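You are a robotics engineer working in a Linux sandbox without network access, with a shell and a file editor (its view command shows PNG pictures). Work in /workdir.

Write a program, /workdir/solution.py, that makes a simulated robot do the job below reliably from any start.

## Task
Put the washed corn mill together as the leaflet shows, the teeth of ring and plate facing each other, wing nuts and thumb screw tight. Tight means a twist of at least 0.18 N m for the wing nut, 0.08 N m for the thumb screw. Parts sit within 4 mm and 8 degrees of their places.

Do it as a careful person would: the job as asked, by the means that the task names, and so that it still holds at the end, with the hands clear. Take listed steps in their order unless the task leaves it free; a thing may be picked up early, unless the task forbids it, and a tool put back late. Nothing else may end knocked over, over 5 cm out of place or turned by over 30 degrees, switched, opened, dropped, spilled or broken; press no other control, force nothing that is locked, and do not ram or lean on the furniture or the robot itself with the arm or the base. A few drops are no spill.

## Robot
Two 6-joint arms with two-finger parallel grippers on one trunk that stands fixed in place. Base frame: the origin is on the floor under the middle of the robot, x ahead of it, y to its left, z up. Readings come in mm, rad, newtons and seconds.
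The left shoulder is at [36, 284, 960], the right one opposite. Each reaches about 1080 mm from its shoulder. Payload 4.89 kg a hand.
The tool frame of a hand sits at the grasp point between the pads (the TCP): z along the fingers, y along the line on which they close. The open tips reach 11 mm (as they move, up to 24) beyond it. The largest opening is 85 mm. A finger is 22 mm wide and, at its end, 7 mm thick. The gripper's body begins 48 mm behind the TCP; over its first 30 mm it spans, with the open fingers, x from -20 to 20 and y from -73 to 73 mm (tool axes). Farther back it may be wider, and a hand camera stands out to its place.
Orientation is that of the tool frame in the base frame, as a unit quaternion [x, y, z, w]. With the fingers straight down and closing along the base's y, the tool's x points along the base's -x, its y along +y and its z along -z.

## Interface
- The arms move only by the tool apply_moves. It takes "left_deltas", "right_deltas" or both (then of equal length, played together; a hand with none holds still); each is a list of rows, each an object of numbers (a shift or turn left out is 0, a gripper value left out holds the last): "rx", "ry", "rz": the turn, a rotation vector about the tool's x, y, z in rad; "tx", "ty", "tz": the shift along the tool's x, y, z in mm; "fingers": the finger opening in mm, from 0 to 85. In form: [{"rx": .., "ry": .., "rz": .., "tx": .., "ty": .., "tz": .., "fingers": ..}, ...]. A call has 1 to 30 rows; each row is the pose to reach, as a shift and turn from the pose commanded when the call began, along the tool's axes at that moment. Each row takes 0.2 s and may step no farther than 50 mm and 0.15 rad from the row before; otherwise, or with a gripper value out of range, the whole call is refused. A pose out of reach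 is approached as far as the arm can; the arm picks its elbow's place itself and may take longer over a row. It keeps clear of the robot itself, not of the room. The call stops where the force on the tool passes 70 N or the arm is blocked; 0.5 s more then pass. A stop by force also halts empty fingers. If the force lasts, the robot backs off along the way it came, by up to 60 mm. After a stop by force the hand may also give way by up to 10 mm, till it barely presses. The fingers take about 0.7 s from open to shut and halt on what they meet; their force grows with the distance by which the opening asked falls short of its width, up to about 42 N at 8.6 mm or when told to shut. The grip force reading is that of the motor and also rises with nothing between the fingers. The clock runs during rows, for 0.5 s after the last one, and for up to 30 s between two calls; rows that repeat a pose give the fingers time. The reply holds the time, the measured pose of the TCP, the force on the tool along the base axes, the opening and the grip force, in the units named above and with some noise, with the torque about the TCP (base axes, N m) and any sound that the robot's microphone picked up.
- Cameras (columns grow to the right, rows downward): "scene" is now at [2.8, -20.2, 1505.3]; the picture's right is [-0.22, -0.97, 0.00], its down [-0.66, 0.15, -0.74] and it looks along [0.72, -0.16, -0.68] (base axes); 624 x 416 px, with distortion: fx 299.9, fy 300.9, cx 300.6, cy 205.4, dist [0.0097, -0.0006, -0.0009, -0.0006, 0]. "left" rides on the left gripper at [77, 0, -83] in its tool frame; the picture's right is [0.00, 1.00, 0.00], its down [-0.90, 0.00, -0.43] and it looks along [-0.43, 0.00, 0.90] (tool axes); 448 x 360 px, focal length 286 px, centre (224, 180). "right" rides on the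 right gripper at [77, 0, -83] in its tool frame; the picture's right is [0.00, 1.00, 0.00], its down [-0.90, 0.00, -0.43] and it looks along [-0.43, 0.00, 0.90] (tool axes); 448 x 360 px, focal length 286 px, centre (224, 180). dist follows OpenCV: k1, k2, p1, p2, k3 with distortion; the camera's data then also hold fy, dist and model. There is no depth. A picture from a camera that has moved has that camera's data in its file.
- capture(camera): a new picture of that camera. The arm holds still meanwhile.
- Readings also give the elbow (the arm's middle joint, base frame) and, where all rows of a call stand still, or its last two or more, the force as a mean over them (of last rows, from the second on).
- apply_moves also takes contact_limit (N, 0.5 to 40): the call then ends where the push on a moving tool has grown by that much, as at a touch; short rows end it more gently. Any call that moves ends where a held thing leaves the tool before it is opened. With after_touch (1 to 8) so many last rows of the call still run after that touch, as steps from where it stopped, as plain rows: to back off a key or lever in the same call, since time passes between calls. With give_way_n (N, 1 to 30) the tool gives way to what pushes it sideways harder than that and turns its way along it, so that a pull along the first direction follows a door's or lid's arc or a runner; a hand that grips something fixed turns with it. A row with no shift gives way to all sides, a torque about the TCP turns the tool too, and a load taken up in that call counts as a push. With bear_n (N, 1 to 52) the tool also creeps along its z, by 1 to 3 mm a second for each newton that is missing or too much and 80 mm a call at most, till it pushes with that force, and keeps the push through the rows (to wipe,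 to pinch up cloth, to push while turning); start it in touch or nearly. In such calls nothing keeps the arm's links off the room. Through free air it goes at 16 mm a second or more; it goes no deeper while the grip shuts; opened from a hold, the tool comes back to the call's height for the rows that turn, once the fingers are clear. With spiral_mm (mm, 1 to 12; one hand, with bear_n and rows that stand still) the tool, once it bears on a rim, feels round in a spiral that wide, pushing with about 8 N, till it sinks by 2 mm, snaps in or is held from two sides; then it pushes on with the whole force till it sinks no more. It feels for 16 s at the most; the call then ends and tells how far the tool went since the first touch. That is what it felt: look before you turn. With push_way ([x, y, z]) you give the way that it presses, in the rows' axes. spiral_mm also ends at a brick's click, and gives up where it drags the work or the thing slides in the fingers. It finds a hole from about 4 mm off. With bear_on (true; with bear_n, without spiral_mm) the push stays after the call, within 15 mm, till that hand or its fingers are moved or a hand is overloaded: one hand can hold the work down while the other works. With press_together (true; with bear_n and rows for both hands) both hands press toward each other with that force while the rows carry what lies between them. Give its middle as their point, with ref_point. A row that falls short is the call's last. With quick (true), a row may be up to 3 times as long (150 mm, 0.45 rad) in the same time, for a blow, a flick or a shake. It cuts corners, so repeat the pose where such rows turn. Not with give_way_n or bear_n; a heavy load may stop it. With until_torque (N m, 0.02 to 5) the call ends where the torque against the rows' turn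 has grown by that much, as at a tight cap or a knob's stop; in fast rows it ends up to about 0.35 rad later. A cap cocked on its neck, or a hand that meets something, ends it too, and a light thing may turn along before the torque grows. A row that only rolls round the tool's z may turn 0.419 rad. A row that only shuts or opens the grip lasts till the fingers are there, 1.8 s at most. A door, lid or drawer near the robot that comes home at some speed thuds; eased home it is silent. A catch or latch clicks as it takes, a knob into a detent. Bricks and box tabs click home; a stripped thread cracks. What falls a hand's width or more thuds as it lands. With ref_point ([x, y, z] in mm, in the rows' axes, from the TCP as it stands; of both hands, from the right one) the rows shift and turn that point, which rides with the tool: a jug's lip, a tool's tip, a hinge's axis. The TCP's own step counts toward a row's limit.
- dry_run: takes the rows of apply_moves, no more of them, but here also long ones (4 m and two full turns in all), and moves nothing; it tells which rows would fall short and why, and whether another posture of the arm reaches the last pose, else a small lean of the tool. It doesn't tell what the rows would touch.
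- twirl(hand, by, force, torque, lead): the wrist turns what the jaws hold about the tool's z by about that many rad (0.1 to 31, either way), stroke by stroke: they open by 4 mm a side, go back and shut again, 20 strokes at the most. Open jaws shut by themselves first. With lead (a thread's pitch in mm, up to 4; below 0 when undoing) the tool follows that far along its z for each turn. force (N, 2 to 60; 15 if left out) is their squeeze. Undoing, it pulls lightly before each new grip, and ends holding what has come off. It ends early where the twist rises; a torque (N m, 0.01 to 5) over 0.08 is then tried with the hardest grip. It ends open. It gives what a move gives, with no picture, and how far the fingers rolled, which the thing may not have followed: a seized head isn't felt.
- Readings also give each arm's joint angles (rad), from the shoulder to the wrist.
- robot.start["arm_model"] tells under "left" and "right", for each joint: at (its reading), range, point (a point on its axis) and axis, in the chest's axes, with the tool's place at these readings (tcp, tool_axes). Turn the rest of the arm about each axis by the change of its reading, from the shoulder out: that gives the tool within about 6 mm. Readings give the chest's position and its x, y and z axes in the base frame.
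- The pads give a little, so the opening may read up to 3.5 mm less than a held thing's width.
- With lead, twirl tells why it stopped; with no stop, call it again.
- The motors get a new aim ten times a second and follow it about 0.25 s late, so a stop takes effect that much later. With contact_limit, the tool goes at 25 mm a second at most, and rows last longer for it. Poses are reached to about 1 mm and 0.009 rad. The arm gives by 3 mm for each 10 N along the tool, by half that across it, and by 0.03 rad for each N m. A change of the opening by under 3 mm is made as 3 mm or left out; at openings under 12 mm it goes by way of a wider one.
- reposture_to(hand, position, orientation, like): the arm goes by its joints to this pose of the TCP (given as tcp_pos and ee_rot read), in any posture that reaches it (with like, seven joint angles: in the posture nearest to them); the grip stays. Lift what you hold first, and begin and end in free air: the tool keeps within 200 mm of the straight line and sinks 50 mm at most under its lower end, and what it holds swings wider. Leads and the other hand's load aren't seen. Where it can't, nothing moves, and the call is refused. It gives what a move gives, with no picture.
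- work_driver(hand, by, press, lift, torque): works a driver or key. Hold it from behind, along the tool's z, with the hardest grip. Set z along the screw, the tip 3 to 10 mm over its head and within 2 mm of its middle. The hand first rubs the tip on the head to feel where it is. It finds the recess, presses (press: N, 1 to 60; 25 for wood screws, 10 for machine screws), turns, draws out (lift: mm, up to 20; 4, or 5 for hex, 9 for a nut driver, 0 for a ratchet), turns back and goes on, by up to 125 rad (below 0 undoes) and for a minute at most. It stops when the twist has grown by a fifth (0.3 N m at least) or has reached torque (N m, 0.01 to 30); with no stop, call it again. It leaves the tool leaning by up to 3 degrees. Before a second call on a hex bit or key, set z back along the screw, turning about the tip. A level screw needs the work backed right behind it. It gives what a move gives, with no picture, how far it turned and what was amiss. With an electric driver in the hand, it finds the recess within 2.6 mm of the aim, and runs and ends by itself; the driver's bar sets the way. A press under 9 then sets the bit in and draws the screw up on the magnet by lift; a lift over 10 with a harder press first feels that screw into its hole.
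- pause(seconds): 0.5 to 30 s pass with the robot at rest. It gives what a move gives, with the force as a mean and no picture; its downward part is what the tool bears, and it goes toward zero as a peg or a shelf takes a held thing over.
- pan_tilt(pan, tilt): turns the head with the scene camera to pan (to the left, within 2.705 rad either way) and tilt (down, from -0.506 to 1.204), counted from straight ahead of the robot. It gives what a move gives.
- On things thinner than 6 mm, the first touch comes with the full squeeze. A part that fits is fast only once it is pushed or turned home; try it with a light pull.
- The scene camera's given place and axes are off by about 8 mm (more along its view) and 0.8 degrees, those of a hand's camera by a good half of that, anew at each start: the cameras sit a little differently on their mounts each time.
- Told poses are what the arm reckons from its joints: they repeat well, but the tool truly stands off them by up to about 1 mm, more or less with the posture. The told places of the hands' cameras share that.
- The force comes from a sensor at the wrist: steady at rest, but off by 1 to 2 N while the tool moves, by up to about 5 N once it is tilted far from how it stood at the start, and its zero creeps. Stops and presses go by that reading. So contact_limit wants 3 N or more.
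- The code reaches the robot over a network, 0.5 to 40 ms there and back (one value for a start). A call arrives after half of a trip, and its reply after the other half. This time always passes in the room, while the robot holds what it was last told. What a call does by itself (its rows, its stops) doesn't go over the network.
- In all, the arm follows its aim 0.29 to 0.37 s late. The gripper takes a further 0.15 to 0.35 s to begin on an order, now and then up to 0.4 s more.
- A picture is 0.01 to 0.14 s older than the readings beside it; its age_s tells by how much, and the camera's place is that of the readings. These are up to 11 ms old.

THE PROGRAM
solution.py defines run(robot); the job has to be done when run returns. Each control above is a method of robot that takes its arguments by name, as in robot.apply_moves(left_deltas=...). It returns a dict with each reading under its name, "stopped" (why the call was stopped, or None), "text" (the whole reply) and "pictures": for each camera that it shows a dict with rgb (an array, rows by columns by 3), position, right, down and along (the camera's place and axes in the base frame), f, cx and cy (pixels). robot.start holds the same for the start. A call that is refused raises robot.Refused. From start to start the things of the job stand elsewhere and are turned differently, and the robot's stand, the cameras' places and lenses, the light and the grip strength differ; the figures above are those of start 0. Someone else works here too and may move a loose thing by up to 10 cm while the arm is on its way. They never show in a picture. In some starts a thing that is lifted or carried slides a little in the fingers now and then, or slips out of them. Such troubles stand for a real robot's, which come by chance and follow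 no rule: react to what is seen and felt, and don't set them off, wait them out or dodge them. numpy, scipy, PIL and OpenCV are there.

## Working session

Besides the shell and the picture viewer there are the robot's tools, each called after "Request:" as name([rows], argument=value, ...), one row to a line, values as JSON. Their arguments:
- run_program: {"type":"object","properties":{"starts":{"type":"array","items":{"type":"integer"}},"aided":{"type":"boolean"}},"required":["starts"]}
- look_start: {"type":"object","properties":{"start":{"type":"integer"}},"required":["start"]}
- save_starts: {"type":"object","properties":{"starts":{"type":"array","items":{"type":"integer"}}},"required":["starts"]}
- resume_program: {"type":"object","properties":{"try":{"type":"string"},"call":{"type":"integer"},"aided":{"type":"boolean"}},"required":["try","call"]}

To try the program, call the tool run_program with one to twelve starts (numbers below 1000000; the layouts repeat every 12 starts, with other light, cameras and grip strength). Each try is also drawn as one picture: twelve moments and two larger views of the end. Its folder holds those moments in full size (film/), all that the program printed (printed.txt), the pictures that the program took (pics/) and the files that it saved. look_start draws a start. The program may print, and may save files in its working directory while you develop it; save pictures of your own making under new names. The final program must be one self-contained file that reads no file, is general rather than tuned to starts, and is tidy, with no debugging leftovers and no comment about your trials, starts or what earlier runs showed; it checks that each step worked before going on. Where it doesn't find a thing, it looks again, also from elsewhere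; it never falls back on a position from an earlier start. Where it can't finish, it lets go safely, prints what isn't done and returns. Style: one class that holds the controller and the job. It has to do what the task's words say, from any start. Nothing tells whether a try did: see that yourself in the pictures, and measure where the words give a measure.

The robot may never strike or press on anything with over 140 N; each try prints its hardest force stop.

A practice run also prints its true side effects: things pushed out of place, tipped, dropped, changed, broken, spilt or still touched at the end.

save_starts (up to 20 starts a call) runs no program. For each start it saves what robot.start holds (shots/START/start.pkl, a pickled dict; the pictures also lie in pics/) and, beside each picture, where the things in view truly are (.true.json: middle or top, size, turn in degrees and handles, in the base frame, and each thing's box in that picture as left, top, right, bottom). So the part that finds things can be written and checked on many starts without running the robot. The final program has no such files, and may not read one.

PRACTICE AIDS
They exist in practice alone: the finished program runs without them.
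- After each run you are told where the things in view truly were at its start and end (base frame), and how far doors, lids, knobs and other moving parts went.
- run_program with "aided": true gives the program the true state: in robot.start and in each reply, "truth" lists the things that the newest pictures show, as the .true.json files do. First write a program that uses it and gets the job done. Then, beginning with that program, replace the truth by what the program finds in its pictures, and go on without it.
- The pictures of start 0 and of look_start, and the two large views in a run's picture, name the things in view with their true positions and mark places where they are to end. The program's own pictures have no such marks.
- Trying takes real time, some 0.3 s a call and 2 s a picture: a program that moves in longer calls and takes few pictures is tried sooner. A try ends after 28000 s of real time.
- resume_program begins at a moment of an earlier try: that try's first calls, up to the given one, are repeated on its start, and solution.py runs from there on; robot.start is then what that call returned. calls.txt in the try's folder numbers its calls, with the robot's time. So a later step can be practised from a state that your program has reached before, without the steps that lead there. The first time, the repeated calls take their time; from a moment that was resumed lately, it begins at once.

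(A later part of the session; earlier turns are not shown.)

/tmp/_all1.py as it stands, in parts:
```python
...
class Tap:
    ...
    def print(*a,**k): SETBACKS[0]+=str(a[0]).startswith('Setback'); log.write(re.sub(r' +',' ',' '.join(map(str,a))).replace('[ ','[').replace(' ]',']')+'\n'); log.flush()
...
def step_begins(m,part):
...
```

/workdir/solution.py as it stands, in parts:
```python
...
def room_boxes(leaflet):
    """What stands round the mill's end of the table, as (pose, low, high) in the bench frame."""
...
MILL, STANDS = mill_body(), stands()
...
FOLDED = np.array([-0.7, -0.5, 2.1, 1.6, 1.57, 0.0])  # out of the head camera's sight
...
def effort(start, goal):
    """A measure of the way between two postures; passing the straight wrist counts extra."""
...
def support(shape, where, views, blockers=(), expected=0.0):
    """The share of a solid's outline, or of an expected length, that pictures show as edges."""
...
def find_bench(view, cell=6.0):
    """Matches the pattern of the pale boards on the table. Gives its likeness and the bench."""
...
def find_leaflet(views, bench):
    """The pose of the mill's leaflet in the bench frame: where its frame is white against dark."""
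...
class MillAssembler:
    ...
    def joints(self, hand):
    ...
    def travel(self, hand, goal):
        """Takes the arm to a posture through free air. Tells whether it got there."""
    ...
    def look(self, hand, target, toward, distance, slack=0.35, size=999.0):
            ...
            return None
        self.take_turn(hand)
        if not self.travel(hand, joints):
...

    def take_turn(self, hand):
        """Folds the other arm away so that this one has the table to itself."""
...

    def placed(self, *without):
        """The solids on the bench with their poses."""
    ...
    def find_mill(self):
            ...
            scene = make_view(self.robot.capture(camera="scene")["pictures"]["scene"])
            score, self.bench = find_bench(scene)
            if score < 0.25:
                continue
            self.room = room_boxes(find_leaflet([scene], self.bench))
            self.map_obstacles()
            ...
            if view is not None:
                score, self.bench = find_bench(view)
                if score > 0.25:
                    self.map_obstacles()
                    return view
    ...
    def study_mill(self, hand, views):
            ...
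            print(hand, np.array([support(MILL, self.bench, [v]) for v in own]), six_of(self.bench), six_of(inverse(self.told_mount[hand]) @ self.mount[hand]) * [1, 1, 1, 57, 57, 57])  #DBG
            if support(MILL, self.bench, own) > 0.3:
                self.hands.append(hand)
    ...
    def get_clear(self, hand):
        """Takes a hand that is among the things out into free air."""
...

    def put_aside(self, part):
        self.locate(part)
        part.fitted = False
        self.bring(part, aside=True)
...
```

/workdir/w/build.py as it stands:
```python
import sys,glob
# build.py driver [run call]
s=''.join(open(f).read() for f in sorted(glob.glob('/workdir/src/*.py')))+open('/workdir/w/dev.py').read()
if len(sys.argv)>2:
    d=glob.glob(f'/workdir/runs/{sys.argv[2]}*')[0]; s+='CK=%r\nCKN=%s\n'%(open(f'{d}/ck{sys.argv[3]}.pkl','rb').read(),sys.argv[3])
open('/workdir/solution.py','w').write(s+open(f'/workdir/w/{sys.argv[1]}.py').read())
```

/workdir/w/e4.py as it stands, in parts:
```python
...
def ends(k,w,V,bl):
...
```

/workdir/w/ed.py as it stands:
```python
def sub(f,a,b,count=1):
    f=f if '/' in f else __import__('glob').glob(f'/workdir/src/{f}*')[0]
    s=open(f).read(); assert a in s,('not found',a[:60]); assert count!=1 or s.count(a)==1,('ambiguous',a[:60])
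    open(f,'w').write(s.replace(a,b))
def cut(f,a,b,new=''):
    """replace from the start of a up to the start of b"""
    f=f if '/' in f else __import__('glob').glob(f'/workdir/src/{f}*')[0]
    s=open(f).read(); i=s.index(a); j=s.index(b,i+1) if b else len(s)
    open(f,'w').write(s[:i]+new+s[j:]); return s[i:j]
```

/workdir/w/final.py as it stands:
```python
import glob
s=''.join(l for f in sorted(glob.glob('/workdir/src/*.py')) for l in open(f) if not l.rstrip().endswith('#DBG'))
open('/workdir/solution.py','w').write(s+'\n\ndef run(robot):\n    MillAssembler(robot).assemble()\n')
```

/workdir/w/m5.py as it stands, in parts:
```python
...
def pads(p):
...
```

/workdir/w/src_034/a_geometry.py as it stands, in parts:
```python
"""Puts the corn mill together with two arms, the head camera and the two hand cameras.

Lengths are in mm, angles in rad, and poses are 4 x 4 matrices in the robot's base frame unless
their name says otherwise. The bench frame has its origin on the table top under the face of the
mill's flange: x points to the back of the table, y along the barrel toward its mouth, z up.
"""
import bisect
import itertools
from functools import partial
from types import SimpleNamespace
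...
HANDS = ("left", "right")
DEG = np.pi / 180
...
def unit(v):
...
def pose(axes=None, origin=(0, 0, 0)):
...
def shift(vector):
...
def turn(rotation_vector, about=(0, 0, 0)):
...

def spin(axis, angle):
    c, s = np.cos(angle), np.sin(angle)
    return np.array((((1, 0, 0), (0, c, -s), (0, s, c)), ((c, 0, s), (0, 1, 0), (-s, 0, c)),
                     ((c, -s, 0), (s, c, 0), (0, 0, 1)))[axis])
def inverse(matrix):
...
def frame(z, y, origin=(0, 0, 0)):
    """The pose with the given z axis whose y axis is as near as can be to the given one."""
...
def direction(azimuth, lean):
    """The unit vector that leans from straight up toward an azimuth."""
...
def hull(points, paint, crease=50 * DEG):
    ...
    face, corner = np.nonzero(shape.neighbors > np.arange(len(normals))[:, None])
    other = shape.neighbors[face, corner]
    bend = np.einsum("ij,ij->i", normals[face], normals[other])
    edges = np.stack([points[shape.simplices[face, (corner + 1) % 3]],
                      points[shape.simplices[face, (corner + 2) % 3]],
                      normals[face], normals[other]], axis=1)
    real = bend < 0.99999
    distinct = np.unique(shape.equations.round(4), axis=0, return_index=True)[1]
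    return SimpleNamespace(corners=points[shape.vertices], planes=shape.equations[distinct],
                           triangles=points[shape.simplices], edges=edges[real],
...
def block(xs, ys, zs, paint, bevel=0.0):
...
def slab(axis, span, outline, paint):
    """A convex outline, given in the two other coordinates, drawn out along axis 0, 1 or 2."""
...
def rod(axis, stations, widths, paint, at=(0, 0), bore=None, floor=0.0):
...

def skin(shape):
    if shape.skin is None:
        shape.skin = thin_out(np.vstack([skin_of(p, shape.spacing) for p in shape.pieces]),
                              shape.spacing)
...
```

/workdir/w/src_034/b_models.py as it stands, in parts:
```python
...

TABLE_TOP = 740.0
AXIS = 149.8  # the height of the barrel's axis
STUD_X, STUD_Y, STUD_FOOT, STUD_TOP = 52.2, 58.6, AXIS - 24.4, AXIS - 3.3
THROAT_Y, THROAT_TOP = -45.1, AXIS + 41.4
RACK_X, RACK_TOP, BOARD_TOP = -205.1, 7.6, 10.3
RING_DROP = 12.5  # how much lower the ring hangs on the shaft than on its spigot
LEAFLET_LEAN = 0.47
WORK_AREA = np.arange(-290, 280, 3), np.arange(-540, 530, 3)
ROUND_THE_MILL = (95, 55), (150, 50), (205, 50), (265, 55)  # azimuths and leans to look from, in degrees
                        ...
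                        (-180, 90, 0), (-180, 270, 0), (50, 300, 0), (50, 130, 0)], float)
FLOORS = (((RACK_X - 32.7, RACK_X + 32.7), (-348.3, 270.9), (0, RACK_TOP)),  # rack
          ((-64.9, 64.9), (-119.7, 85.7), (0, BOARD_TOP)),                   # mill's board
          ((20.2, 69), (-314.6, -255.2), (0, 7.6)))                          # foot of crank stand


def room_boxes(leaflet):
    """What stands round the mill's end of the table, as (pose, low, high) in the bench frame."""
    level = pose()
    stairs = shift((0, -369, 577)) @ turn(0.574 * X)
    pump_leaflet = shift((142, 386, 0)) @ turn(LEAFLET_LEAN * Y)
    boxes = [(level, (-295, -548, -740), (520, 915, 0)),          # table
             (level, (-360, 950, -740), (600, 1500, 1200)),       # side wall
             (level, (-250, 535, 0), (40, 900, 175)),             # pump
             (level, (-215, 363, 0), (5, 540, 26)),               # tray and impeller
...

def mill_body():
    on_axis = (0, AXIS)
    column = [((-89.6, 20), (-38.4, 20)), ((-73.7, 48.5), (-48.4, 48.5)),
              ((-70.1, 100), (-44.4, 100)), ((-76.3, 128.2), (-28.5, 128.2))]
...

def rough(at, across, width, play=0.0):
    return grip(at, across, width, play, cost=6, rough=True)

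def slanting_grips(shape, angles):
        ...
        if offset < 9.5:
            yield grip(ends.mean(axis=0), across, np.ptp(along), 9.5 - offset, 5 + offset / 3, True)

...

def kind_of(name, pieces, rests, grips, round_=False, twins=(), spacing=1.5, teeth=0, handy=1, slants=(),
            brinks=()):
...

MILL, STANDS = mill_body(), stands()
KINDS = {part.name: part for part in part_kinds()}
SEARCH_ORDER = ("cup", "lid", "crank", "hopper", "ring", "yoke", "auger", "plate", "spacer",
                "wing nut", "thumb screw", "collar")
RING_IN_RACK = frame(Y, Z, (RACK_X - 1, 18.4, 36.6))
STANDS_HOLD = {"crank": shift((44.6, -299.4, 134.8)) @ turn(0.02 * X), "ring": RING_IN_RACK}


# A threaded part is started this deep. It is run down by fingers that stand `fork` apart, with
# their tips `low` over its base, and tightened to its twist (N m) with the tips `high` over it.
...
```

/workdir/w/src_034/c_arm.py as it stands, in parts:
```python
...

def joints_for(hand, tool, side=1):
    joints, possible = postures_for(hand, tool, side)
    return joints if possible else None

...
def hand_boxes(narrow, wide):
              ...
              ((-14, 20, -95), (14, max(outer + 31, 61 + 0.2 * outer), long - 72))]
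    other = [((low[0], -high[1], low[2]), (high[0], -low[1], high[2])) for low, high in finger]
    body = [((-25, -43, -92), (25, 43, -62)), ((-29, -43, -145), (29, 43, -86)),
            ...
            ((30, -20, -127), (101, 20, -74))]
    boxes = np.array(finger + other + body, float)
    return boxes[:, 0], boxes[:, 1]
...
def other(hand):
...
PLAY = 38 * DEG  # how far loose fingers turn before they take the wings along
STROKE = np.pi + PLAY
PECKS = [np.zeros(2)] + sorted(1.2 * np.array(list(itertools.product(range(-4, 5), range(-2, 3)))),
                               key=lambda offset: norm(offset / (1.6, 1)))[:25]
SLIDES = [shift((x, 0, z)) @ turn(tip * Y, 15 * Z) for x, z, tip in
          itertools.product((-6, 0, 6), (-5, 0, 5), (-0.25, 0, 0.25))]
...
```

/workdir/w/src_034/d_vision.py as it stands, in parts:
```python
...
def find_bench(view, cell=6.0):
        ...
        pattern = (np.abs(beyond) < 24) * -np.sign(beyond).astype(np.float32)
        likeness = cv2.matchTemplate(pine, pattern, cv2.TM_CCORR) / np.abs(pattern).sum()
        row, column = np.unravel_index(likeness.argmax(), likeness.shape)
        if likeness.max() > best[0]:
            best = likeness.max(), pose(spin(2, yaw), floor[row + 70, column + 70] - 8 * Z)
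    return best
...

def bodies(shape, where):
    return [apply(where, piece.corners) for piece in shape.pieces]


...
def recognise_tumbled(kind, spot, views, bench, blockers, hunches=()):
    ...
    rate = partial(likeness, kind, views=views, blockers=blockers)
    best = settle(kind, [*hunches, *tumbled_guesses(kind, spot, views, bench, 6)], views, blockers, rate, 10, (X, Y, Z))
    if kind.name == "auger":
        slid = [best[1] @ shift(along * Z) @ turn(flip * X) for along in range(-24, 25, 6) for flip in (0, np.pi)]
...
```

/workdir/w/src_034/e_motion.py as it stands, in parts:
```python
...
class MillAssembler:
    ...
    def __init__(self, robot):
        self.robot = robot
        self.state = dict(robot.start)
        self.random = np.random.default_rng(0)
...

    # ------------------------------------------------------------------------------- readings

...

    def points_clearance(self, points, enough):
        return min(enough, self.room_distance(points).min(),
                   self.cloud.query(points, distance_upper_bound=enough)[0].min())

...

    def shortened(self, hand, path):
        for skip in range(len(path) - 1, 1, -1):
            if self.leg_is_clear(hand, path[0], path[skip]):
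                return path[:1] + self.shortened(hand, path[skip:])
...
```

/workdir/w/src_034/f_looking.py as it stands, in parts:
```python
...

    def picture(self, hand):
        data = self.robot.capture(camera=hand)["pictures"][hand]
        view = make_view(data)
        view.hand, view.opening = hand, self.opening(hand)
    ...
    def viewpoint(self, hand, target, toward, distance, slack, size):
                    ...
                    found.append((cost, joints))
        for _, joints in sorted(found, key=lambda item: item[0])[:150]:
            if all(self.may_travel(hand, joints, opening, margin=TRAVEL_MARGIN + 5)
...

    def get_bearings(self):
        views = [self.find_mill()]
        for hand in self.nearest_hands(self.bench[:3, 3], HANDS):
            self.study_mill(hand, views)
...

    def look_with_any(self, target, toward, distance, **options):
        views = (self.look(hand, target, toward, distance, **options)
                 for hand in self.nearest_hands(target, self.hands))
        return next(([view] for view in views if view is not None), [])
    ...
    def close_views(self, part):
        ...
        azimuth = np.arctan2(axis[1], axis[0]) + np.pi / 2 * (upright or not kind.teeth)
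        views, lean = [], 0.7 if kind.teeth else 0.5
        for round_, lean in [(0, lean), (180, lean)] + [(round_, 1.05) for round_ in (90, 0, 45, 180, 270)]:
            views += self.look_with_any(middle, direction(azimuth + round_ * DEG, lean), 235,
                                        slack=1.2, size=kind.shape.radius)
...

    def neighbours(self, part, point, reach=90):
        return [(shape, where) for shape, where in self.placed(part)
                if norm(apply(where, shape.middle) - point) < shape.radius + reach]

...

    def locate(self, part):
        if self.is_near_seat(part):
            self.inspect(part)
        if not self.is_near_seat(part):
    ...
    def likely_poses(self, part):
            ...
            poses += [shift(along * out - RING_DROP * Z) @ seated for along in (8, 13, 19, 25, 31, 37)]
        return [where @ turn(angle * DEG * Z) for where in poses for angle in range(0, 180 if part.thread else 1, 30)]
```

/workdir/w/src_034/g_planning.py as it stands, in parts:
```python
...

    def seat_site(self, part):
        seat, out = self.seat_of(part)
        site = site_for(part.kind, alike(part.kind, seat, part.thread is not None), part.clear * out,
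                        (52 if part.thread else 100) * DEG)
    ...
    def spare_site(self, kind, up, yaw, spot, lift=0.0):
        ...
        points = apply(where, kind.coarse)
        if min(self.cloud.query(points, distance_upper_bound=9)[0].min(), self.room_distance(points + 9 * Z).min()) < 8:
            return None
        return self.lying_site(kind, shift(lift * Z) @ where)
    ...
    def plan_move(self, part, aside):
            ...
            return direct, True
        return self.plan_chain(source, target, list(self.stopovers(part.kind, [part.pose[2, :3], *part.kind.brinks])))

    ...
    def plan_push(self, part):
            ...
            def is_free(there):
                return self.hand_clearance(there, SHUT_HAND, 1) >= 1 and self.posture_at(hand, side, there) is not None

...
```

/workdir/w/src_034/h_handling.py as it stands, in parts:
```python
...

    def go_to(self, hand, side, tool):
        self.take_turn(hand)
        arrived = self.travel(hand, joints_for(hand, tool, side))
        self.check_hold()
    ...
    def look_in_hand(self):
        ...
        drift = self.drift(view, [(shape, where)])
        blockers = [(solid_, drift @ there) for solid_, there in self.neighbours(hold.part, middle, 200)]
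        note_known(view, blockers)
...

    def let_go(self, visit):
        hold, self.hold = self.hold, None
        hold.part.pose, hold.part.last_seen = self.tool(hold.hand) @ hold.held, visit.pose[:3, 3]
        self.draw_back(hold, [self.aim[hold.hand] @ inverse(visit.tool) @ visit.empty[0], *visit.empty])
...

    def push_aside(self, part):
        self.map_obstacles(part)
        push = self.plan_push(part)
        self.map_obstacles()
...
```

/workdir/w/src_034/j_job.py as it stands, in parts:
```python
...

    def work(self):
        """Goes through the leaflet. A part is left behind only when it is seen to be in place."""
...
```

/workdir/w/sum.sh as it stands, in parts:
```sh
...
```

```bash
cd /workdir && cat > /tmp/e1.py <<'EOF'
exec(open('/workdir/w/ed.py').read())
cut('b_','def kind_of(','MILL, STANDS =','''def kind_of(name, pieces, rests, grips, slants=(), brinks=(), twins=(), round_=False, teeth=0, handy=1,
            spacing=1.5):
    """A kind of part.

    Rests are the directions in it that can point up while it lies still; the first `handy` ones
    are those to lay it down in. Let go with a brink pointing up, it tips into one of them. Twins
    are the axes of the half turns that leave it looking the same, teeth the side of z that has them.
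    """
    shape = solid(pieces, spacing)
    cell = np.sqrt(shape.radius) / 3.2
    return SimpleNamespace(
        name=name, shape=shape, cell=cell, round=round_, teeth=teeth,
        points=thin_out(skin(shape), 0.8 * cell), coarse=thin_out(skin(shape), 1.6 * cell),
        paint=pieces[0].paint, paints={piece.paint for piece in pieces} - {None},
        rests=unit(rests), handy=handy, brinks=brinks, twins=[pose()] + [turn(np.pi * axis) for axis in twins],
        grips=grips + list(slanting_grips(shape, slants)), grasps=None)


def part_kinds():
    yield kind_of(
        "auger", round_=True, spacing=2,
        pieces=[rod(2, (-93.8, 94.2), 13.6, "steel"), rod(2, (-30.3, 53.6), 18.6, "steel"),
                rod(2, (-24, 47.5), 25, None), rod(2, (-21, -20), 31.6, None), rod(2, (43.5, 44.5), 31.6, None)],
        rests=[X],
        grips=[grip((0, 0, 73), X, 14, 0), grip((0, 0, -50), X, 14, 8, cost=2), rough_grip((0, 0, -77), X, 14)])
    yield kind_of(
        "ring", round_=True, teeth=1,
        pieces=[rod(2, (0, 6.6), 58, "iron", bore=39.6)],
        rests=[X, Z, -Z],
        grips=[grip((0, 0, 3.3), X, 58, 9.5), rough_grip((22.7, 0, 3.3), X, 12.6),
               rough_grip((24.4, 0, 3.3), Z, 6.6)])
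    yield kind_of(
        "plate", round_=True, teeth=-1, handy=2,
        pieces=[rod(2, (0, 6.6), 58, "iron", bore=16.4), rod(2, (6.6, 18.5), 24, "iron", bore=16.4)],
        rests=[Z, X, (0.47, 0, -0.88), -Z, (1, 0, 0.3), (1, 0, -0.3)],
        grips=[grip((0, 0, 3.3), X, 58, 8), grip((0, 0, 13), X, 24, 8), rough_grip((23, 0, 3.3), Z, 6.6)])
    yield kind_of(
        "collar", round_=True, twins=[X], spacing=1,
        pieces=[rod(2, (-7.8, 7.8), 21.8, "brass", bore=15)],
        rests=[X, Z],
        grips=[grip((0, 0, 0), X, 21.8, 7), grip((0, 0, 0), Z, 15.6, cost=2)],
        slants=(25, 50))
    yield kind_of(
        "yoke",
        pieces=[block((-64.2, 64.2), (-10.8, 10.8), (0, 8.8), "steel"),
                block((-10.7, 10.7), (-8.7, 8.7), (6, 36.7), "steel", 1.3),
                rod(1, (-12.3, 30.8), 7.2, "steel", (0, 24)),
                rod(1, (8.7, 14.1), 15.7, "brass", (0, 24)),
                rod(1, (30.8, 40), 21.3, "brass", (0, 24)),
                *[rod(2, (8, 8.81), 7.3, "steel", (x, 0)) for x in (STUD_X, -STUD_X)]],
        rests=[Z, (0, 1, 0.1), (0, -0.4, 0.9), (0, -0.6, -0.8), (0.46, 0, -0.89), (-0.46, 0, -0.89)],
        grips=[grip((0, 0, 25), X, 21.4), grip((0, 35.4, 24), X, 21.3, cost=2),
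               *[grip((x, 0, z), Y, 21.6, 0, abs(x) / 9) for x in (27, -27, 42, -42) for z in (6, 8.5)],
               *[rough_grip((x, 0, 4.4), Z, 8.8) for x in (26, -26, 44, -44)],
               *[rough_grip((x, 0, 5.5), spin(2, skew) @ Y, 21.6 + 27 * abs(skew), 8, 4 + 8 * abs(skew))
                 for x in (31, -31) for skew in (-0.45, -0.25, -0.12, 0.12, 0.25, 0.45)]])
    wing = np.array([(6, 2.3), (17, 9.5), (17, 19), (15.5, 20.6), (8.4, 20.6), (6, 13)])
    yield kind_of(
        "wing nut", twins=[Z], handy=2, spacing=1,
        pieces=[rod(2, (0, 11.7), 15, "brass", bore=6.4),
                slab(1, (-1.8, 1.8), wing, "brass"), slab(1, (-1.8, 1.8), wing * (-1, 1), "brass")],
        rests=[Y, Z, -Z, (0, 0.87, -0.5), (0.34, 0.93, 0.1), (-0.34, 0.93, 0.1)],
        grips=[grip((0, 0, 14.3), X, 34, 8), rough_grip((0, 0, 5), Y, 15), rough_grip((0, 0, 17), Y, 3.6, 6)],
        slants=(20, 40, 55, 90, -55, -40, -20))
    yield kind_of(
        "spacer", round_=True, twins=[X], spacing=1,
        pieces=[rod(2, (-6.1, 6.1), 27.2, "nylon", bore=16.5)],
        rests=[X, Z],
        grips=[grip((0, 0, 0), X, 27.2, 8), grip((0, 0, 0), Z, 12.2, cost=2)],
        slants=(20, 40, 60))
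    yield kind_of(
        "crank",
        pieces=[rod(1, (-70.5, -52.3, -24.6, -3.7), (18.2, 25.4, 23.8, 15.8), "red", (0, -100)),
                rod(1, (-9.7, 9.7), 26, "steel", bore=16),
                rod(2, (9, 23.9), 15.8, "steel", bore=8.3),
                block((-6.4, 6.4), (-1, 7), (-100, -10), "steel", 1),
                rod(1, (-3.7, 6.5), 20, "steel", (0, -100))],
        rests=[(0, -1, 0.033), (1, 0, -0.03), (-1, 0, -0.03)],
        brinks=tilts(-Y, 60, 70, 78),
        grips=[*[grip((0, 0, 0), spin(1, roll * DEG) @ X, 26) for roll in (0, 11, -11)],
               grip((0, -6, 0), X, 26, cost=0.3),
               rough_grip((0, -40, -100), X, 24.6), rough_grip((0, -40, -100), Z, 24.6),
               rough_grip((0, 3, -62), X, 12.8), rough_grip((0, 3, -50), Y, 8)])
    yield kind_of(
        "thumb screw", twins=[Z], spacing=1,
        pieces=[block((-11.7, 11.7), (-2.4, 2.4), (3.6, 19), "brass", 0.8),
                rod(2, (0, 3.2), 12.4, "brass"), rod(2, (-9.4, 0), 5.3, "steel")],
        rests=[(0, 0.97, -0.23), (0, 0.94, 0.34), (0.35, 0.92, -0.15), (-0.35, 0.92, -0.15), Z],
        grips=[grip((0, 0, 10), X, 23.6, 9)],
        slants=(30, 60, 80, -80, -60, -30))
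    yield kind_of(
        "hopper", round_=True, spacing=2,
        pieces=[rod(2, (15, 61.4), (40, 97.8), "steel", bore=(23.8, 92)),
                rod(2, (0, 15), 30, "steel", bore=23.8), rod(2, (61.4, 76), 97.8, "steel", bore=92)],
        rests=[Z, -Z, (0.87, 0, 0.48)],
        brinks=tilts(X, 80, 100),
        grips=[grip((46.8, 0, 69), X, 4.2), rough_grip((0, 0, 6), X, 30, 7)])
    yield kind_of(
        "lid", round_=True, spacing=2,
        pieces=[rod(2, (7.7, 12.5), 99.8, "red"), rod(2, (0, 7.7), 88, "red"), rod(2, (12.5, 20), 17.8, "red"),
                rod(2, (20, 23, 33.6, 35.6), (17.8, 23.6, 23.6, 18.6), "red")],
        rests=[Z, -Z, (0.5, 0, -0.87)],
        brinks=tilts(X, 25, 40, 55),
        grips=[grip((0, 0, 28.3), X, 23.6), rough_grip((37, 0, 6.25), Z, 12.5, 7)])
    yield kind_of(
        "cup", round_=True,
        pieces=[rod(2, (0, 35.2), (46.7, 60.4), "blue", bore=(42.8, 57), floor=3)],
        rests=[Z, -Z, (0.98, 0, 0.19)],
        brinks=tilts(X, 20, 100),
        grips=[grip((0, 0, 33), X, 60), rough_grip((0, 0, 17.6), Z, 35.2), rough_grip((0, 0, 9), X, 54, 7)])


''')
sub('b_','''def rough(at, across, width, play=0.0):
    return grip(at, across, width, play, cost=6, rough=True)''','''def rough_grip(at, across, width, play=0.0, cost=6.0):
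    return grip(at, across, width, play, cost, rough=True)''')
sub('b_','yield grip(ends.mean(axis=0), across, np.ptp(along), 9.5 - offset, 5 + offset / 3, True)','yield rough_grip(ends.mean(axis=0), across, np.ptp(along), 9.5 - offset, 5 + offset / 3)')
EOF
python /tmp/e1.py && cat > /tmp/cmp.py <<'EOF'
import glob,numpy as np
def load(d):
    g={}; exec(''.join(l for f in sorted(glob.glob(d+'/*.py')) for l in open(f) if not l.rstrip().endswith('#DBG')),g); return g
A,B=load('/workdir/w/src_034'),load('/workdir/src')
def same(a,b,p):
    if hasattr(a,'__dict__'):
        assert set(vars(a))==set(vars(b)),p
        for k in vars(a): same(vars(a)[k],vars(b)[k],p+'.'+k)
    elif isinstance(a,dict):
        assert list(a)==list(b),p
        for k in a: same(a[k],b[k],p+'/'+k)
    elif isinstance(a,(list,tuple)):
        assert len(a)==len(b),p
        for i,(x,y) in enumerate(zip(a,b)): same(x,y,p+f'[{i}]')
    elif isinstance(a,np.ndarray): assert a.shape==b.shape and np.allclose(a,b),p
    else: assert a==b,(p,a,b)
for k in('KINDS','MILL','STANDS'): same(A[k],B[k],k)
same(A['leaflet_steps'](),B['leaflet_steps'](),'steps'); print('same')
EOF
OMP_NUM_THREADS=1 python /tmp/cmp.py
```

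```text
same
```

```bash
cd /workdir && cat > /tmp/e2.py <<'EOF'
exec(open('/workdir/w/ed.py').read())
# header
sub('a_','''"""Puts the corn mill together with two arms, the head camera and the two hand cameras.

''','''"""Puts the corn mill together with two arms, the head camera and the two hand cameras.

The mill and its parts are modelled as solids and found by fitting their outlines to pictures. For
each part, in the leaflet's order, a hand, a grasp and a clear way are planned, with a stop on the
table where it needs a new grip. The part is pushed home by feel and then looked at in its seat;
nuts and screw are turned until the wrist feels that they are tight. After any setback the robot
looks again and goes on from what it sees.

''')
sub('a_','''    other = shape.neighbors[face, corner]
    bend = np.einsum("ij,ij->i", normals[face], normals[other])''','''    adjacent = shape.neighbors[face, corner]
    bend = np.einsum("ij,ij->i", normals[face], normals[adjacent])''')
sub('a_','normals[face], normals[other]], axis=1)','normals[face], normals[adjacent]], axis=1)')
sub('a_','''    distinct = np.unique(shape.equations.round(4), axis=0, return_index=True)[1]
    return SimpleNamespace(corners=points[shape.vertices], planes=shape.equations[distinct],''','''    firsts = np.unique(shape.equations.round(4), axis=0, return_index=True)[1]
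    return SimpleNamespace(corners=points[shape.vertices], planes=shape.equations[firsts],''')
sub('a_','''def spin(axis, angle):
''','''def spin(axis, angle):
    """The 3 x 3 matrix of a turn about axis 0, 1 or 2."""
''')
sub('a_','''def skin(shape):
''','''def skin(shape):
    """Points spread over a solid's surface."""
''')
# models
cut('b_','TABLE_TOP = 740.0','FLOORS = ','''TABLE_TOP = 740.0
AXIS = 149.8  # the height of the barrel's axis over the table
STUD_X, STUD_Y, STUD_FOOT, STUD_TOP = 52.2, 58.6, AXIS - 24.4, AXIS - 3.3
THROAT_Y, THROAT_TOP = -45.1, AXIS + 41.4
RACK_X, RACK_TOP, BOARD_TOP = -205.1, 7.6, 10.3
RING_DROP = 12.5  # how much lower the ring hangs on the shaft than on its spigot
LEAFLET_LEAN = 0.47
''')
sub('b_','''          ((20.2, 69), (-314.6, -255.2), (0, 7.6)))                          # foot of crank stand
''','''          ((20.2, 69), (-314.6, -255.2), (0, 7.6)))                          # foot of crank stand

# Where parts are looked for, and from where (azimuths and leans in degrees), in the bench frame.
WORK_AREA = np.arange(-290, 280, 3), np.arange(-540, 530, 3)
ON_THE_MILL = np.arange(-90, 91, 5), np.arange(-190, 170, 5), np.arange(60, 300, 5)
SCAN_POINTS = np.array([(-180, -90, 0), (-180, -270, 0), (-180, -450, 0), (50, -430, 0), (50, -220, 0),
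                        (-180, 90, 0), (-180, 270, 0), (50, 300, 0), (50, 130, 0)], float)
ROUND_THE_MILL = (95, 55), (150, 50), (205, 50), (265, 55)
PERCHED = 55.0  # a part whose middle is higher than this does not lie on the table
SAFE_AREA = np.array([(-170, -400), (30, 300)])  # well away from the table's edges, and in reach
''')
sub('b_','(0, BOARD_TOP)),                   # mill','(0, BOARD_TOP)),                   # mill')
sub('b_','''def mill_body():
''','''def mill_body():
    """Barrel, throat, column and brackets with their studs, on the board with the ring for the cup."""
''')
sub('b_','''KINDS = {part.name: part for part in part_kinds()}''','''KINDS = {kind.name: kind for kind in part_kinds()}''')
sub('b_','''RING_IN_RACK = frame(Y, Z, (RACK_X - 1, 18.4, 36.6))
STANDS_HOLD = {"crank": shift((44.6, -299.4, 134.8)) @ turn(0.02 * X), "ring": RING_IN_RACK}


''','''
# How the crank hangs on its peg and the ring stands in its slot, if the pictures show them there.
STANDS_HOLD = {"crank": shift((44.6, -299.4, 134.8)) @ turn(0.02 * X),
               "ring": frame(Y, Z, (RACK_X - 1, 18.4, 36.6))}

''')
# arm
sub('c_','''    other = [((low[0], -high[1], low[2]), (high[0], -low[1], high[2])) for low, high in finger]''','''    opposite = [((low[0], -high[1], low[2]), (high[0], -low[1], high[2])) for low, high in finger]''')
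sub('c_','np.array(finger + other + body, float)','np.array(finger + opposite + body, float)')
sub('c_','''STROKE = np.pi + PLAY
PECKS =''','''STROKE = np.pi + PLAY

# The offsets at which a seat is felt for, and the ways in which a part may slide between the pads.
PECKS =''')
sub('c_','''def joints_for(hand, tool, side=1):
''','''def joints_for(hand, tool, side=1):
    """The joints for a tool pose, or None if it is out of reach."""
''')
# vision
sub('d_','''        likeness = cv2.matchTemplate(pine, pattern, cv2.TM_CCORR) / np.abs(pattern).sum()
        row, column = np.unravel_index(likeness.argmax(), likeness.shape)
        if likeness.max() > best[0]:
            best = likeness.max(), pose''','''        match = cv2.matchTemplate(pine, pattern, cv2.TM_CCORR) / np.abs(pattern).sum()
        row, column = np.unravel_index(match.argmax(), match.shape)
        if match.max() > best[0]:
            best = match.max(), pose''')
sub('d_','''def bodies(shape, where):
''','''def bodies(shape, where):
    """The corners of each piece of a solid at a pose."""
''')
sub('d_','''    best = settle(kind, [*hunches, *tumbled_guesses(kind, spot, views, bench, 6)], views, blockers, rate, 10, (X, Y, Z))
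''','''    starts = [*hunches, *tumbled_guesses(kind, spot, views, bench, 6)]
    best = settle(kind, starts, views, blockers, rate, 10, (X, Y, Z))
''')
# motion
cut('e_','        self.state = dict(robot.start)','    # ------------------------------------------------------------------------------- readings','''        self.state = dict(robot.start)  # the latest readings
        self.random = np.random.default_rng(0)
        self.aim = {hand: self.tool(hand) for hand in HANDS}  # the commanded tool poses
        self.told_mount = {hand: inverse(self.tool(hand)) @ make_view(robot.start["pictures"][hand]).pose
                           for hand in HANDS}
        self.mount = dict(self.told_mount)  # the hand cameras' calibrated poses in the tool frames
        self.hands = []  # those that reach the mill and are calibrated
        self.parts = leaflet_steps()
        self.doubted = []  # parts that have to be looked at before anything else is done
        self.hold = None  # the part that is held, and how
        self.bench = None
        self.room = None
        self.cloud = None  # points on the mill, the stands and the parts
        self.tall_things = None  # the ground plan of the taller ones

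''')
sub('e_','''    def shortened(self, hand, path):
''','''    def shortened(self, hand, path):
        """A path without the postures that can be skipped."""
''')
sub('e_','''    def points_clearance(self, points, enough):
''','''    def points_clearance(self, points, enough):
        """The least distance of points from the room and the things, up to what is enough."""
''')
# looking
sub('f_','sorted(found, key=lambda item: item[0])[:150]','sorted(found, key=by_score)[:150]')
sub('f_','''    def picture(self, hand):
''','''    def picture(self, hand):
        """A new view from a hand's camera."""
''')
sub('f_','''    def get_bearings(self):
''','''    def get_bearings(self):
        """Finds the mill, calibrates the hand cameras on it and looks over the table for the parts."""
''')
sub('f_','''    def look_with_any(self, target, toward, distance, **options):
''','''    def look_with_any(self, target, toward, distance, **options):
        """A list with one view of a point, from the nearest hand that can take it; else empty."""
''')
sub('f_','''        views, lean = [], 0.7 if kind.teeth else 0.5
        for round_, lean in [(0, lean), (180, lean)] + [(round_, 1.05) for round_ in (90, 0, 45, 180, 270)]:
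            views += self.look_with_any(middle, direction(azimuth + round_ * DEG, lean), 235,''','''        views, steep = [], 0.7 if kind.teeth else 0.5
        for swerve, lean in [(0, steep), (180, steep)] + [(swerve, 1.05) for swerve in (90, 0, 45, 180, 270)]:
            views += self.look_with_any(middle, direction(azimuth + swerve * DEG, lean), 235,''')
sub('f_','''    def neighbours(self, part, point, reach=90):
''','''    def neighbours(self, part, point, reach=90):
        """The solids near a point, with their poses, but for a part."""
''')
sub('f_','''    def locate(self, part):
''','''    def locate(self, part):
        """Finds out where a part is, be it in its seat or loose."""
''')
sub('f_','''        return [where @ turn(angle * DEG * Z) for where in poses for angle in range(0, 180 if part.thread else 1, 30)]''','''        angles = np.arange(6 if part.thread else 1) * 30 * DEG
        return [where @ turn(angle * Z) for where in poses for angle in angles]''')
# planning
sub('g_','''    def seat_site(self, part):
''','''    def seat_site(self, part):
        """The site where a part belongs."""
''')
sub('g_','''        return self.plan_chain(source, target, list(self.stopovers(part.kind, [part.pose[2, :3], *part.kind.brinks])))''','''        stops = list(self.stopovers(part.kind, [part.pose[2, :3], *part.kind.brinks]))
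        return self.plan_chain(source, target, stops)''')
sub('g_','''        if min(self.cloud.query(points, distance_upper_bound=9)[0].min(), self.room_distance(points + 9 * Z).min()) < 8:
            return None''','''        to_things = self.cloud.query(points, distance_upper_bound=9)[0].min()
        if min(to_things, self.room_distance(points + 9 * Z).min()) < 8:
            return None''')
sub('g_','''                return self.hand_clearance(there, SHUT_HAND, 1) >= 1 and self.posture_at(hand, side, there) is not None''','''                return (self.hand_clearance(there, SHUT_HAND, 1) >= 1
                        and self.posture_at(hand, side, there) is not None)''')
# handling
sub('h_','''    def go_to(self, hand, side, tool):
''','''    def go_to(self, hand, side, tool):
        """Takes a hand through free air to a pose."""
''')
sub('h_','''    def let_go(self, visit):
''','''    def let_go(self, visit):
        """Leaves the held part where it is."""
''')
sub('h_','''    def push_aside(self, part):
''','''    def push_aside(self, part):
        """Pushes a part, with shut fingers, to where it is easier to get at."""
''')
sub('h_','[(solid_, drift @ there) for solid_, there in self.neighbours','[(thing, drift @ there) for thing, there in self.neighbours')
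# job
cut('j_','    def work(self):',None,'''    def step(self, part):
        self.recover()
        if self.doubted:
            self.locate(self.doubted.pop(0))
        else:
            self.advance(part)

    def attempt(self, action, *arguments):
        """Does something and tells whether it went through. No error may leave the robot holding a part."""
        try:
            action(*arguments)
        except Exception as error:
            print(f"Setback: {error}.")
            isinstance(error, (Setback, self.robot.Refused)) or print(traceback.format_exc())  #DBG
            return False
        return True

    def work(self):
        """Goes through the leaflet. A part is left behind only when it is seen to be in place."""
        while self.doubted or self.undone():
            part = (self.doubted or self.undone())[0]
            part.steps += 1
            step_begins(self, part)  #DBG
            if part.steps > PATIENCE:
                raise Setback(f"the {part.kind.name} could not be fitted")
            self.attempt(self.step, part)

    def withdraw(self):
        """Leaves the hands empty and clear of the work."""
        self.recover()
        for hand in self.hands:
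            self.take_turn(other(hand))

    def assemble(self):
        """Does the whole job, or as much of it as can be done."""
        if self.attempt(self.get_bearings) or self.attempt(self.get_bearings):
            self.attempt(self.work)
        for _ in range(4):
            if self.attempt(self.withdraw):
                break
        names = [part.kind.name for part in self.undone()]
        print("Not done: " + ", ".join(names) if names else "The mill is put together.")
''')
EOF
python /tmp/e2.py && OMP_NUM_THREADS=1 python /tmp/cmp.py
```

```text
same
```

```bash
cd /workdir && cat > /tmp/e3.py <<'EOF'
exec(open('/workdir/w/ed.py').read())
cut('f_','    def take_turn(self, hand):','    def placed(','''    def fold_away(self, hand):
        """Takes an arm out of the way, so that the other one has the table to itself."""
        for each in self.hands:
            self.get_clear(each)
        if effort(self.joints(hand), FOLDED) > 0.2 and not self.travel(hand, FOLDED):
            raise Setback(f"the {hand} arm cannot get out of the way")

''')
sub('f_','self.take_turn(hand)','self.fold_away(other(hand))')
sub('h_','self.take_turn(hand)','self.fold_away(other(hand))')
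sub('j_','self.take_turn(other(hand))','self.fold_away(hand)')
sub('f_','''            score, self.bench = find_bench(scene)
            if score < 0.25:
                continue
            self.room = room_boxes(find_leaflet([scene], self.bench))''','''            score, bench = find_bench(scene)
            if score < 0.25:
                continue
            self.bench, self.room = bench, room_boxes(find_leaflet([scene], bench))''')
sub('f_','''                score, self.bench = find_bench(view)
                if score > 0.25:
''','''                score, bench = find_bench(view)
                if score > 0.25:
                    self.bench = bench
''')
sub('f_','if support(MILL, self.bench, own) > 0.3:','if hand not in self.hands and support(MILL, self.bench, own) > 0.3:')
sub('j_','''    def step(self, part):
''','''    def step(self, part):
        """Clears up after the last step, then settles a doubt or else gets on with a part."""
''')
sub('j_','''    def put_aside(self, part):
''','''    def put_aside(self, part):
        """Moves a part that is in the way to a free spot of the table."""
''')
EOF
python /tmp/e3.py; grep -n take_turn src/*.py w/*.py | head; python w/final.py && python w/chk.py && wc solution.py && grep -n -i "start\b\|trial\|debug\|DBG\|print(" solution.py | grep -i '#\|"""\|print' | cut -c1-160; awk 'length>120' solution.py
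```

```text
w/old_solution.py:1125:    def take_turn(self, hand):
w/old_solution.py:1186:        self.take_turn(hand)
w/old_solution.py:1207:                self.take_turn(hand)
undefined set() unused []
  2806  17521 145185 solution.py
1393:        self.state = dict(robot.start)  # the latest readings
1543:        """Postures from start to goal with clear legs between them, grown from both ends."""
2775:            print(f"Setback: {error}.")
2802:        print("Not done: " + ", ".join(names) if names else "The mill is put together.")
```

```bash
cd /workdir && python w/build.py t4 && python w/chk.py
```

```text
undefined {'CKN'} unused ['true_world']
```

Request:
run_program(starts=[107,108,109,110,111,112])

```text
start 107: the program ran to its end; ended at 1877 s after 802 calls; force stops 0; side effects: none; picture: runs/035_start107/film.png
truly, at the start (base frame, mm): feed auger middle [739.0, -54.0, 757.0], turned -178.0 degrees; grinding ring middle [673.0, -109.0, 777.0], turned -90.0 degrees; grinding plate middle [1019.0, -293.0, 749.0], turned -37.0 degrees; brass collar middle [781.0, -132.0, 751.0], turned 76.0 degrees; yoke middle [889.0, 20.0, 758.0], turned 81.0 degrees; nylon spacer middle [744.0, -167.0, 753.0], turned 79.0 degrees; crank middle [925.0, -459.0, 830.0], turned -90.0 degrees; hopper middle [672.0, -531.0, 778.0], turned 169.0 degrees; wooden hopper lid middle [897.0, -303.0, 757.0], turned -86.0 degrees; small enamel cup middle [736.0, 129.0, 757.0], turned 19.0 degrees; wing nut middle [731.0, -222.0, 747.0], turned 29.0 degrees; wing nut middle [799.0, -271.0, 747.0], turned 70.0 degrees; thumb screw middle [754.0, -389.0, 746.0], turned 55.0 degrees
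truly, at the end (base frame, mm): feed auger middle [880.0, -180.0, 889.0], turned -90.0 degrees; grinding ring middle [880.0, -126.0, 889.0], turned -90.0 degrees; grinding plate middle [880.0, -112.0, 888.0], turned -89.0 degrees; brass collar middle [880.0, -95.0, 888.0], turned -89.0 degrees; yoke middle [880.0, -59.0, 884.0], turned -90.0 degrees; nylon spacer middle [880.0, -241.0, 889.0], turned 90.0 degrees; crank middle [880.0, -287.0, 845.0], turned -90.0 degrees; hopper middle [880.0, -175.0, 954.0], turned -69.0 degrees; wooden hopper lid middle [879.0, -175.0, 1002.0], turned -71.0 degrees; small enamel cup middle [880.0, -110.0, 769.0], turned 3.0 degrees; wing nut middle [932.0, -72.0, 886.0], turned 119.0 degrees; wing nut middle [828.0, -72.0, 886.0], turned 50.0 degrees; thumb screw middle [880.0, -258.0, 919.0], turned 90.0 degrees

start 108: the program ran to its end; ended at 1930 s after 801 calls; force stops 0; side effects: none; picture: runs/035_start108/film.png
truly, at the start (base frame, mm): feed auger middle [774.0, 169.0, 756.0], turned 88.0 degrees; grinding ring middle [673.0, -9.0, 777.0], turned -90.0 degrees; grinding plate middle [889.0, 70.0, 754.0], turned 106.0 degrees; brass collar middle [649.0, -161.0, 759.0], turned -79.0 degrees; yoke middle [863.0, 186.0, 758.0], turned 142.0 degrees; nylon spacer middle [1014.0, -107.0, 753.0], turned 3.0 degrees; crank middle [925.0, -359.0, 830.0], turned -90.0 degrees; hopper middle [777.0, -514.0, 778.0], turned -175.0 degrees; wooden hopper lid middle [864.0, -239.0, 757.0], turned 17.0 degrees; small enamel cup middle [769.0, -6.0, 757.0], turned -33.0 degrees; wing nut middle [716.0, -281.0, 747.0], turned -5.0 degrees; wing nut middle [872.0, -399.0, 747.0], turned 33.0 degrees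; thumb screw middle [937.0, -430.0, 746.0], turned 126.0 degrees
truly, at the end (base frame, mm): grinding ring middle [880.0, -26.0, 889.0], turned -90.0 degrees; grinding plate middle [880.0, -11.0, 888.0], turned -90.0 degrees; brass collar middle [880.0, 6.0, 888.0], turned -90.0 degrees; yoke middle [880.0, 42.0, 884.0], turned -90.0 degrees; nylon spacer middle [880.0, -141.0, 889.0], turned -90.0 degrees; crank middle [880.0, -187.0, 845.0], turned -91.0 degrees; hopper middle [880.0, -75.0, 954.0], turned -7.0 degrees; wooden hopper lid middle [880.0, -76.0, 1002.0], turned -71.0 degrees; small enamel cup middle [880.0, -9.0, 769.0], turned -92.0 degrees; wing nut middle [828.0, 28.0, 886.0], turned 52.0 degrees; wing nut middle [932.0, 28.0, 886.0], turned 79.0 degrees; thumb screw middle [880.0, -158.0, 919.0], turned 92.0 degrees

start 109: the program ran to its end; ended at 1868 s after 799 calls; force stops 0; side effects: none; picture: runs/035_start109/film.png
truly, at the start (base frame, mm): feed auger middle [676.0, 335.0, 764.0], turned -90.0 degrees; grinding ring middle [673.0, 191.0, 777.0], turned -90.0 degrees; grinding plate middle [653.0, -95.0, 757.0], turned -3.0 degrees; brass collar middle [744.0, 15.0, 751.0], turned -14.0 degrees; yoke middle [882.0, 390.0, 758.0], turned 117.0 degrees; nylon spacer middle [747.0, 368.0, 753.0], turned -175.0 degrees; crank middle [925.0, -159.0, 830.0], turned -90.0 degrees; hopper middle [833.0, -215.0, 778.0], turned -96.0 degrees; wooden hopper lid middle [935.0, 0.0, 757.0], turned 108.0 degrees; small enamel cup middle [774.0, 251.0, 757.0], turned -86.0 degrees; wing nut middle [745.0, 165.0, 747.0], turned -64.0 degrees; wing nut middle [631.0, -243.0, 747.0], turned 172.0 degrees; thumb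 screw middle [730.0, -123.0, 746.0], turned 42.0 degrees
truly, at the end (base frame, mm): feed auger middle [880.0, 119.0, 889.0], turned -90.0 degrees; grinding ring middle [880.0, 173.0, 889.0], turned -90.0 degrees; grinding plate middle [880.0, 186.0, 888.0], turned -90.0 degrees; brass collar middle [880.0, 203.0, 888.0], turned 90.0 degrees; yoke middle [880.0, 242.0, 884.0], turned -90.0 degrees; nylon spacer middle [880.0, 59.0, 889.0], turned 90.0 degrees; crank middle [882.0, 13.0, 845.0], turned -91.0 degrees; hopper middle [880.0, 125.0, 954.0], turned -103.0 degrees; wooden hopper lid middle [880.0, 125.0, 1002.0], turned -100.0 degrees; small enamel cup middle [881.0, 191.0, 769.0], turned 33.0 degrees; wing nut middle [828.0, 228.0, 886.0], turned 71.0 degrees; thumb screw middle [879.0, 42.0, 919.0], turned -91.0 degrees

start 110: the program ran to its end; ended at 1810 s after 792 calls; force stops 0; side effects: none; picture: runs/035_start110/film.png
truly, at the start (base frame, mm): feed auger middle [676.0, -65.0, 764.0], turned -90.0 degrees; grinding ring middle [673.0, -209.0, 777.0], turned -90.0 degrees; grinding plate middle [713.0, -331.0, 756.0], turned 180.0 degrees; brass collar middle [749.0, -146.0, 751.0], turned 13.0 degrees; yoke middle [877.0, -26.0, 758.0], turned 124.0 degrees; nylon spacer middle [790.0, -207.0, 753.0], turned -160.0 degrees; crank middle [925.0, -559.0, 830.0], turned -90.0 degrees; hopper middle [767.0, -593.0, 778.0], turned -107.0 degrees; wooden hopper lid middle [856.0, -445.0, 757.0], turned -90.0 degrees; small enamel cup middle [740.0, -37.0, 757.0], turned -14.0 degrees; wing nut middle [939.0, -462.0, 747.0], turned 86.0 degrees; wing nut middle [942.0, -422.0, 747.0], turned -168.0 degrees
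truly, at the end (base frame, mm): grinding ring middle [880.0, -226.0, 889.0], turned -90.0 degrees; grinding plate middle [880.0, -213.0, 888.0], turned -89.0 degrees; brass collar middle [880.0, -195.0, 888.0], turned -90.0 degrees; yoke middle [880.0, -159.0, 884.0], turned -90.0 degrees; crank middle [880.0, -387.0, 845.0], turned -89.0 degrees; hopper middle [879.0, -275.0, 954.0], turned -30.0 degrees; wooden hopper lid middle [880.0, -275.0, 1002.0], turned 74.0 degrees; small enamel cup middle [880.0, -209.0, 769.0], turned -12.0 degrees; wing nut middle [932.0, -172.0, 886.0], turned 31.0 degrees; wing nut middle [828.0, -172.0, 886.0], turned 49.0 degrees; thumb screw middle [880.0, -358.0, 919.0], turned 90.0 degrees

start 111: the program ran to its end; ended at 1879 s after 840 calls; force stops 0; side effects: none; picture: runs/035_start111/film.png
truly, at the start (base frame, mm): feed auger middle [704.0, -54.0, 764.0], turned 175.0 degrees; grinding ring middle [673.0, -109.0, 777.0], turned -90.0 degrees; grinding plate middle [673.0, 70.0, 776.0], turned -173.0 degrees; brass collar middle [604.0, 39.0, 750.0], turned -58.0 degrees; yoke middle [780.0, 121.0, 758.0], turned 54.0 degrees; nylon spacer middle [628.0, -222.0, 753.0], turned 106.0 degrees; crank middle [925.0, -459.0, 830.0], turned -90.0 degrees; hopper middle [741.0, -451.0, 778.0], turned 108.0 degrees; wooden hopper lid middle [868.0, -310.0, 757.0], turned 180.0 degrees; small enamel cup middle [947.0, -19.0, 757.0], turned -98.0 degrees; wing nut middle [617.0, -167.0, 747.0], turned -133.0 degrees; wing nut middle [722.0, -217.0, 747.0], turned 128.0 degrees; thumb screw middle [839.0, -545.0, 746.0], turned -50.0 degrees
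truly, at the end (base frame, mm): grinding ring middle [880.0, -126.0, 889.0], turned -90.0 degrees; grinding plate middle [880.0, -112.0, 888.0], turned -91.0 degrees; brass collar middle [880.0, -94.0, 888.0], turned 90.0 degrees; yoke middle [880.0, -58.0, 884.0], turned -90.0 degrees; nylon spacer middle [880.0, -241.0, 889.0], turned 90.0 degrees; crank middle [880.0, -287.0, 845.0], turned -89.0 degrees; hopper middle [880.0, -176.0, 954.0], turned -131.0 degrees; wooden hopper lid middle [881.0, -176.0, 1002.0], turned 76.0 degrees; small enamel cup middle [880.0, -108.0, 769.0], turned -54.0 degrees; wing nut middle [828.0, -72.0, 886.0], turned 74.0 degrees; wing nut middle [932.0, -72.0, 886.0], turned 113.0 degrees; thumb screw middle [880.0, -258.0, 919.0], turned 89.0 degrees

start 112: the program ran to its end; ended at 2616 s after 1160 calls; force stops 0; side effects: none; picture: runs/035_start112/film.png
truly, at the start (base frame, mm): feed auger middle [351.0, 564.0, 764.0], turned -49.0 degrees; grinding ring middle [517.0, 435.0, 777.0], turned -45.0 degrees; grinding plate middle [639.0, 337.0, 759.0], turned -50.0 degrees; brass collar middle [548.0, 528.0, 751.0], turned -11.0 degrees; yoke middle [611.0, 724.0, 758.0], turned 85.0 degrees; nylon spacer middle [865.0, 213.0, 753.0], turned 70.0 degrees; crank middle [943.0, 365.0, 830.0], turned -45.0 degrees; hopper middle [841.0, 491.0, 778.0], turned -54.0 degrees; wooden hopper lid middle [760.0, 364.0, 757.0], turned -89.0 degrees; small enamel cup middle [488.0, 587.0, 757.0], turned -35.0 degrees; wing nut middle [647.0, 419.0, 747.0], turned -52.0 degrees; wing nut middle [578.0, 359.0, 755.0], turned -96.0 degrees; thumb screw middle [794.0, 122.0, 746.0], turned -51.0 degrees
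truly, at the end (base frame, mm): grinding ring middle [676.0, 568.0, 890.0], turned -45.0 degrees; grinding plate middle [666.0, 578.0, 888.0], turned -45.0 degrees; brass collar middle [655.0, 591.0, 888.0], turned -45.0 degrees; yoke middle [629.0, 617.0, 884.0], turned -45.0 degrees; crank middle [790.0, 455.0, 845.0], turned -44.0 degrees; hopper middle [710.0, 535.0, 954.0], turned 38.0 degrees; wooden hopper lid middle [712.0, 534.0, 1002.0], turned -13.0 degrees; small enamel cup middle [664.0, 581.0, 769.0], turned -61.0 degrees; wing nut middle [674.0, 644.0, 886.0], turned -54.0 degrees; wing nut middle [601.0, 570.0, 886.0], turned -156.0 degrees; thumb screw middle [769.0, 475.0, 919.0], turned 136.0 degrees
```

```bash
cd /workdir; w/sum.sh 035 20; grep -c "leant\|Traceback" runs/035*/log.txt; for d in runs/035*; do echo -n "$d "; grep released $d/log.txt | awk '{printf "%.2f ", $2}'; echo; done; ls runs/035_start107 | grep -v "^v\|^ck" 
```

```text
== 035_start107  795 clock 1848.5 cpu 201 pic 124 MB 275
  cup@795: The mill is put together.
== 035_start108  792 clock 1895.8 cpu 210 pic 128 MB 277
  plate@129: yoke seems to have been moved.
  cup@792: The mill is put together.
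== 035_start109  792 clock 1844.9 cpu 206 pic 126 MB 278
  ring@76: ring slipped out of the fingers.
  thumb@543: hopper seems to have been moved.
  lid@714: [728] apply_moves heard: thud|stopped in row 19 (left hand): the held thing left the tool;
  lid@714: lid slipped out of the fingers.
  cup@763:  in hand hidden
  cup@763:  in hand hidden
  cup@792: The mill is put together.
== 035_start110  783 clock 1773.9 cpu 181 pic 117 MB 283
  cup@783: The mill is put together.
== 035_start111  831 clock 1845.9 cpu 186 pic 118 MB 272
  auger@44: auger slipped out of the fingers.
  collar@171: collar has slid too far in the fingers.
  cup@805:  in hand hidden
  cup@831: The mill is put together.
== 035_start112  1152 clock 2588.1 cpu 317 pic 193 MB 291
  ring@75: [90] apply_moves heard: thud|stopped in row 14 (left hand): the held thing left the tool; 
  ring@75: ring slipped out of the fingers.
  wing@332: [347] apply_moves heard: thud|stopped in row 27 (left hand): the held thing left the tool;
  wing@332: wing nut slipped out of the fingers.
  wing@377: [394] apply_moves heard: thud|stopped in row 21 (left hand): the held thing left the tool;
  wing@377: wing nut slipped out of the fingers.
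  wing@414: wing nut slipped out of the fingers.
  wing@432: wing nut slipped out of the fingers.
  wing@490: cup seems to have been moved.
  cup@503: wing nut slipped out of the fingers.
  cup@549: [568] apply_moves heard: thud|stopped in row 20 (left hand): the held thing left the tool;
  cup@549: wing nut slipped out of the fingers.
  lid@992:  in hand hidden
  lid@992:  in hand hidden
  lid@1044: cup slipped out of the fingers.
  lid@1083:  in hand hidden
  lid@1083:  in hand hidden
  lid@1152: The mill is put together.
runs/035_start107/log.txt:0
runs/035_start108/log.txt:0
runs/035_start109/log.txt:0
runs/035_start110/log.txt:0
runs/035_start111/log.txt:0
runs/035_start112/log.txt:0
runs/035_start107 0.34 0.37 0.45 
runs/035_start108 0.36 0.38 0.15 
runs/035_start109 0.35 0.35 0.19 
runs/035_start110 0.36 0.36 0.01 0.18 
runs/035_start111 0.41 0.34 0.24 
runs/035_start112 0.36 0.38 0.24 
cal.pkl
calls.pkl
calls.txt
film
film.png
log.pkl
log.txt
pics
printed.txt
solution.py
```

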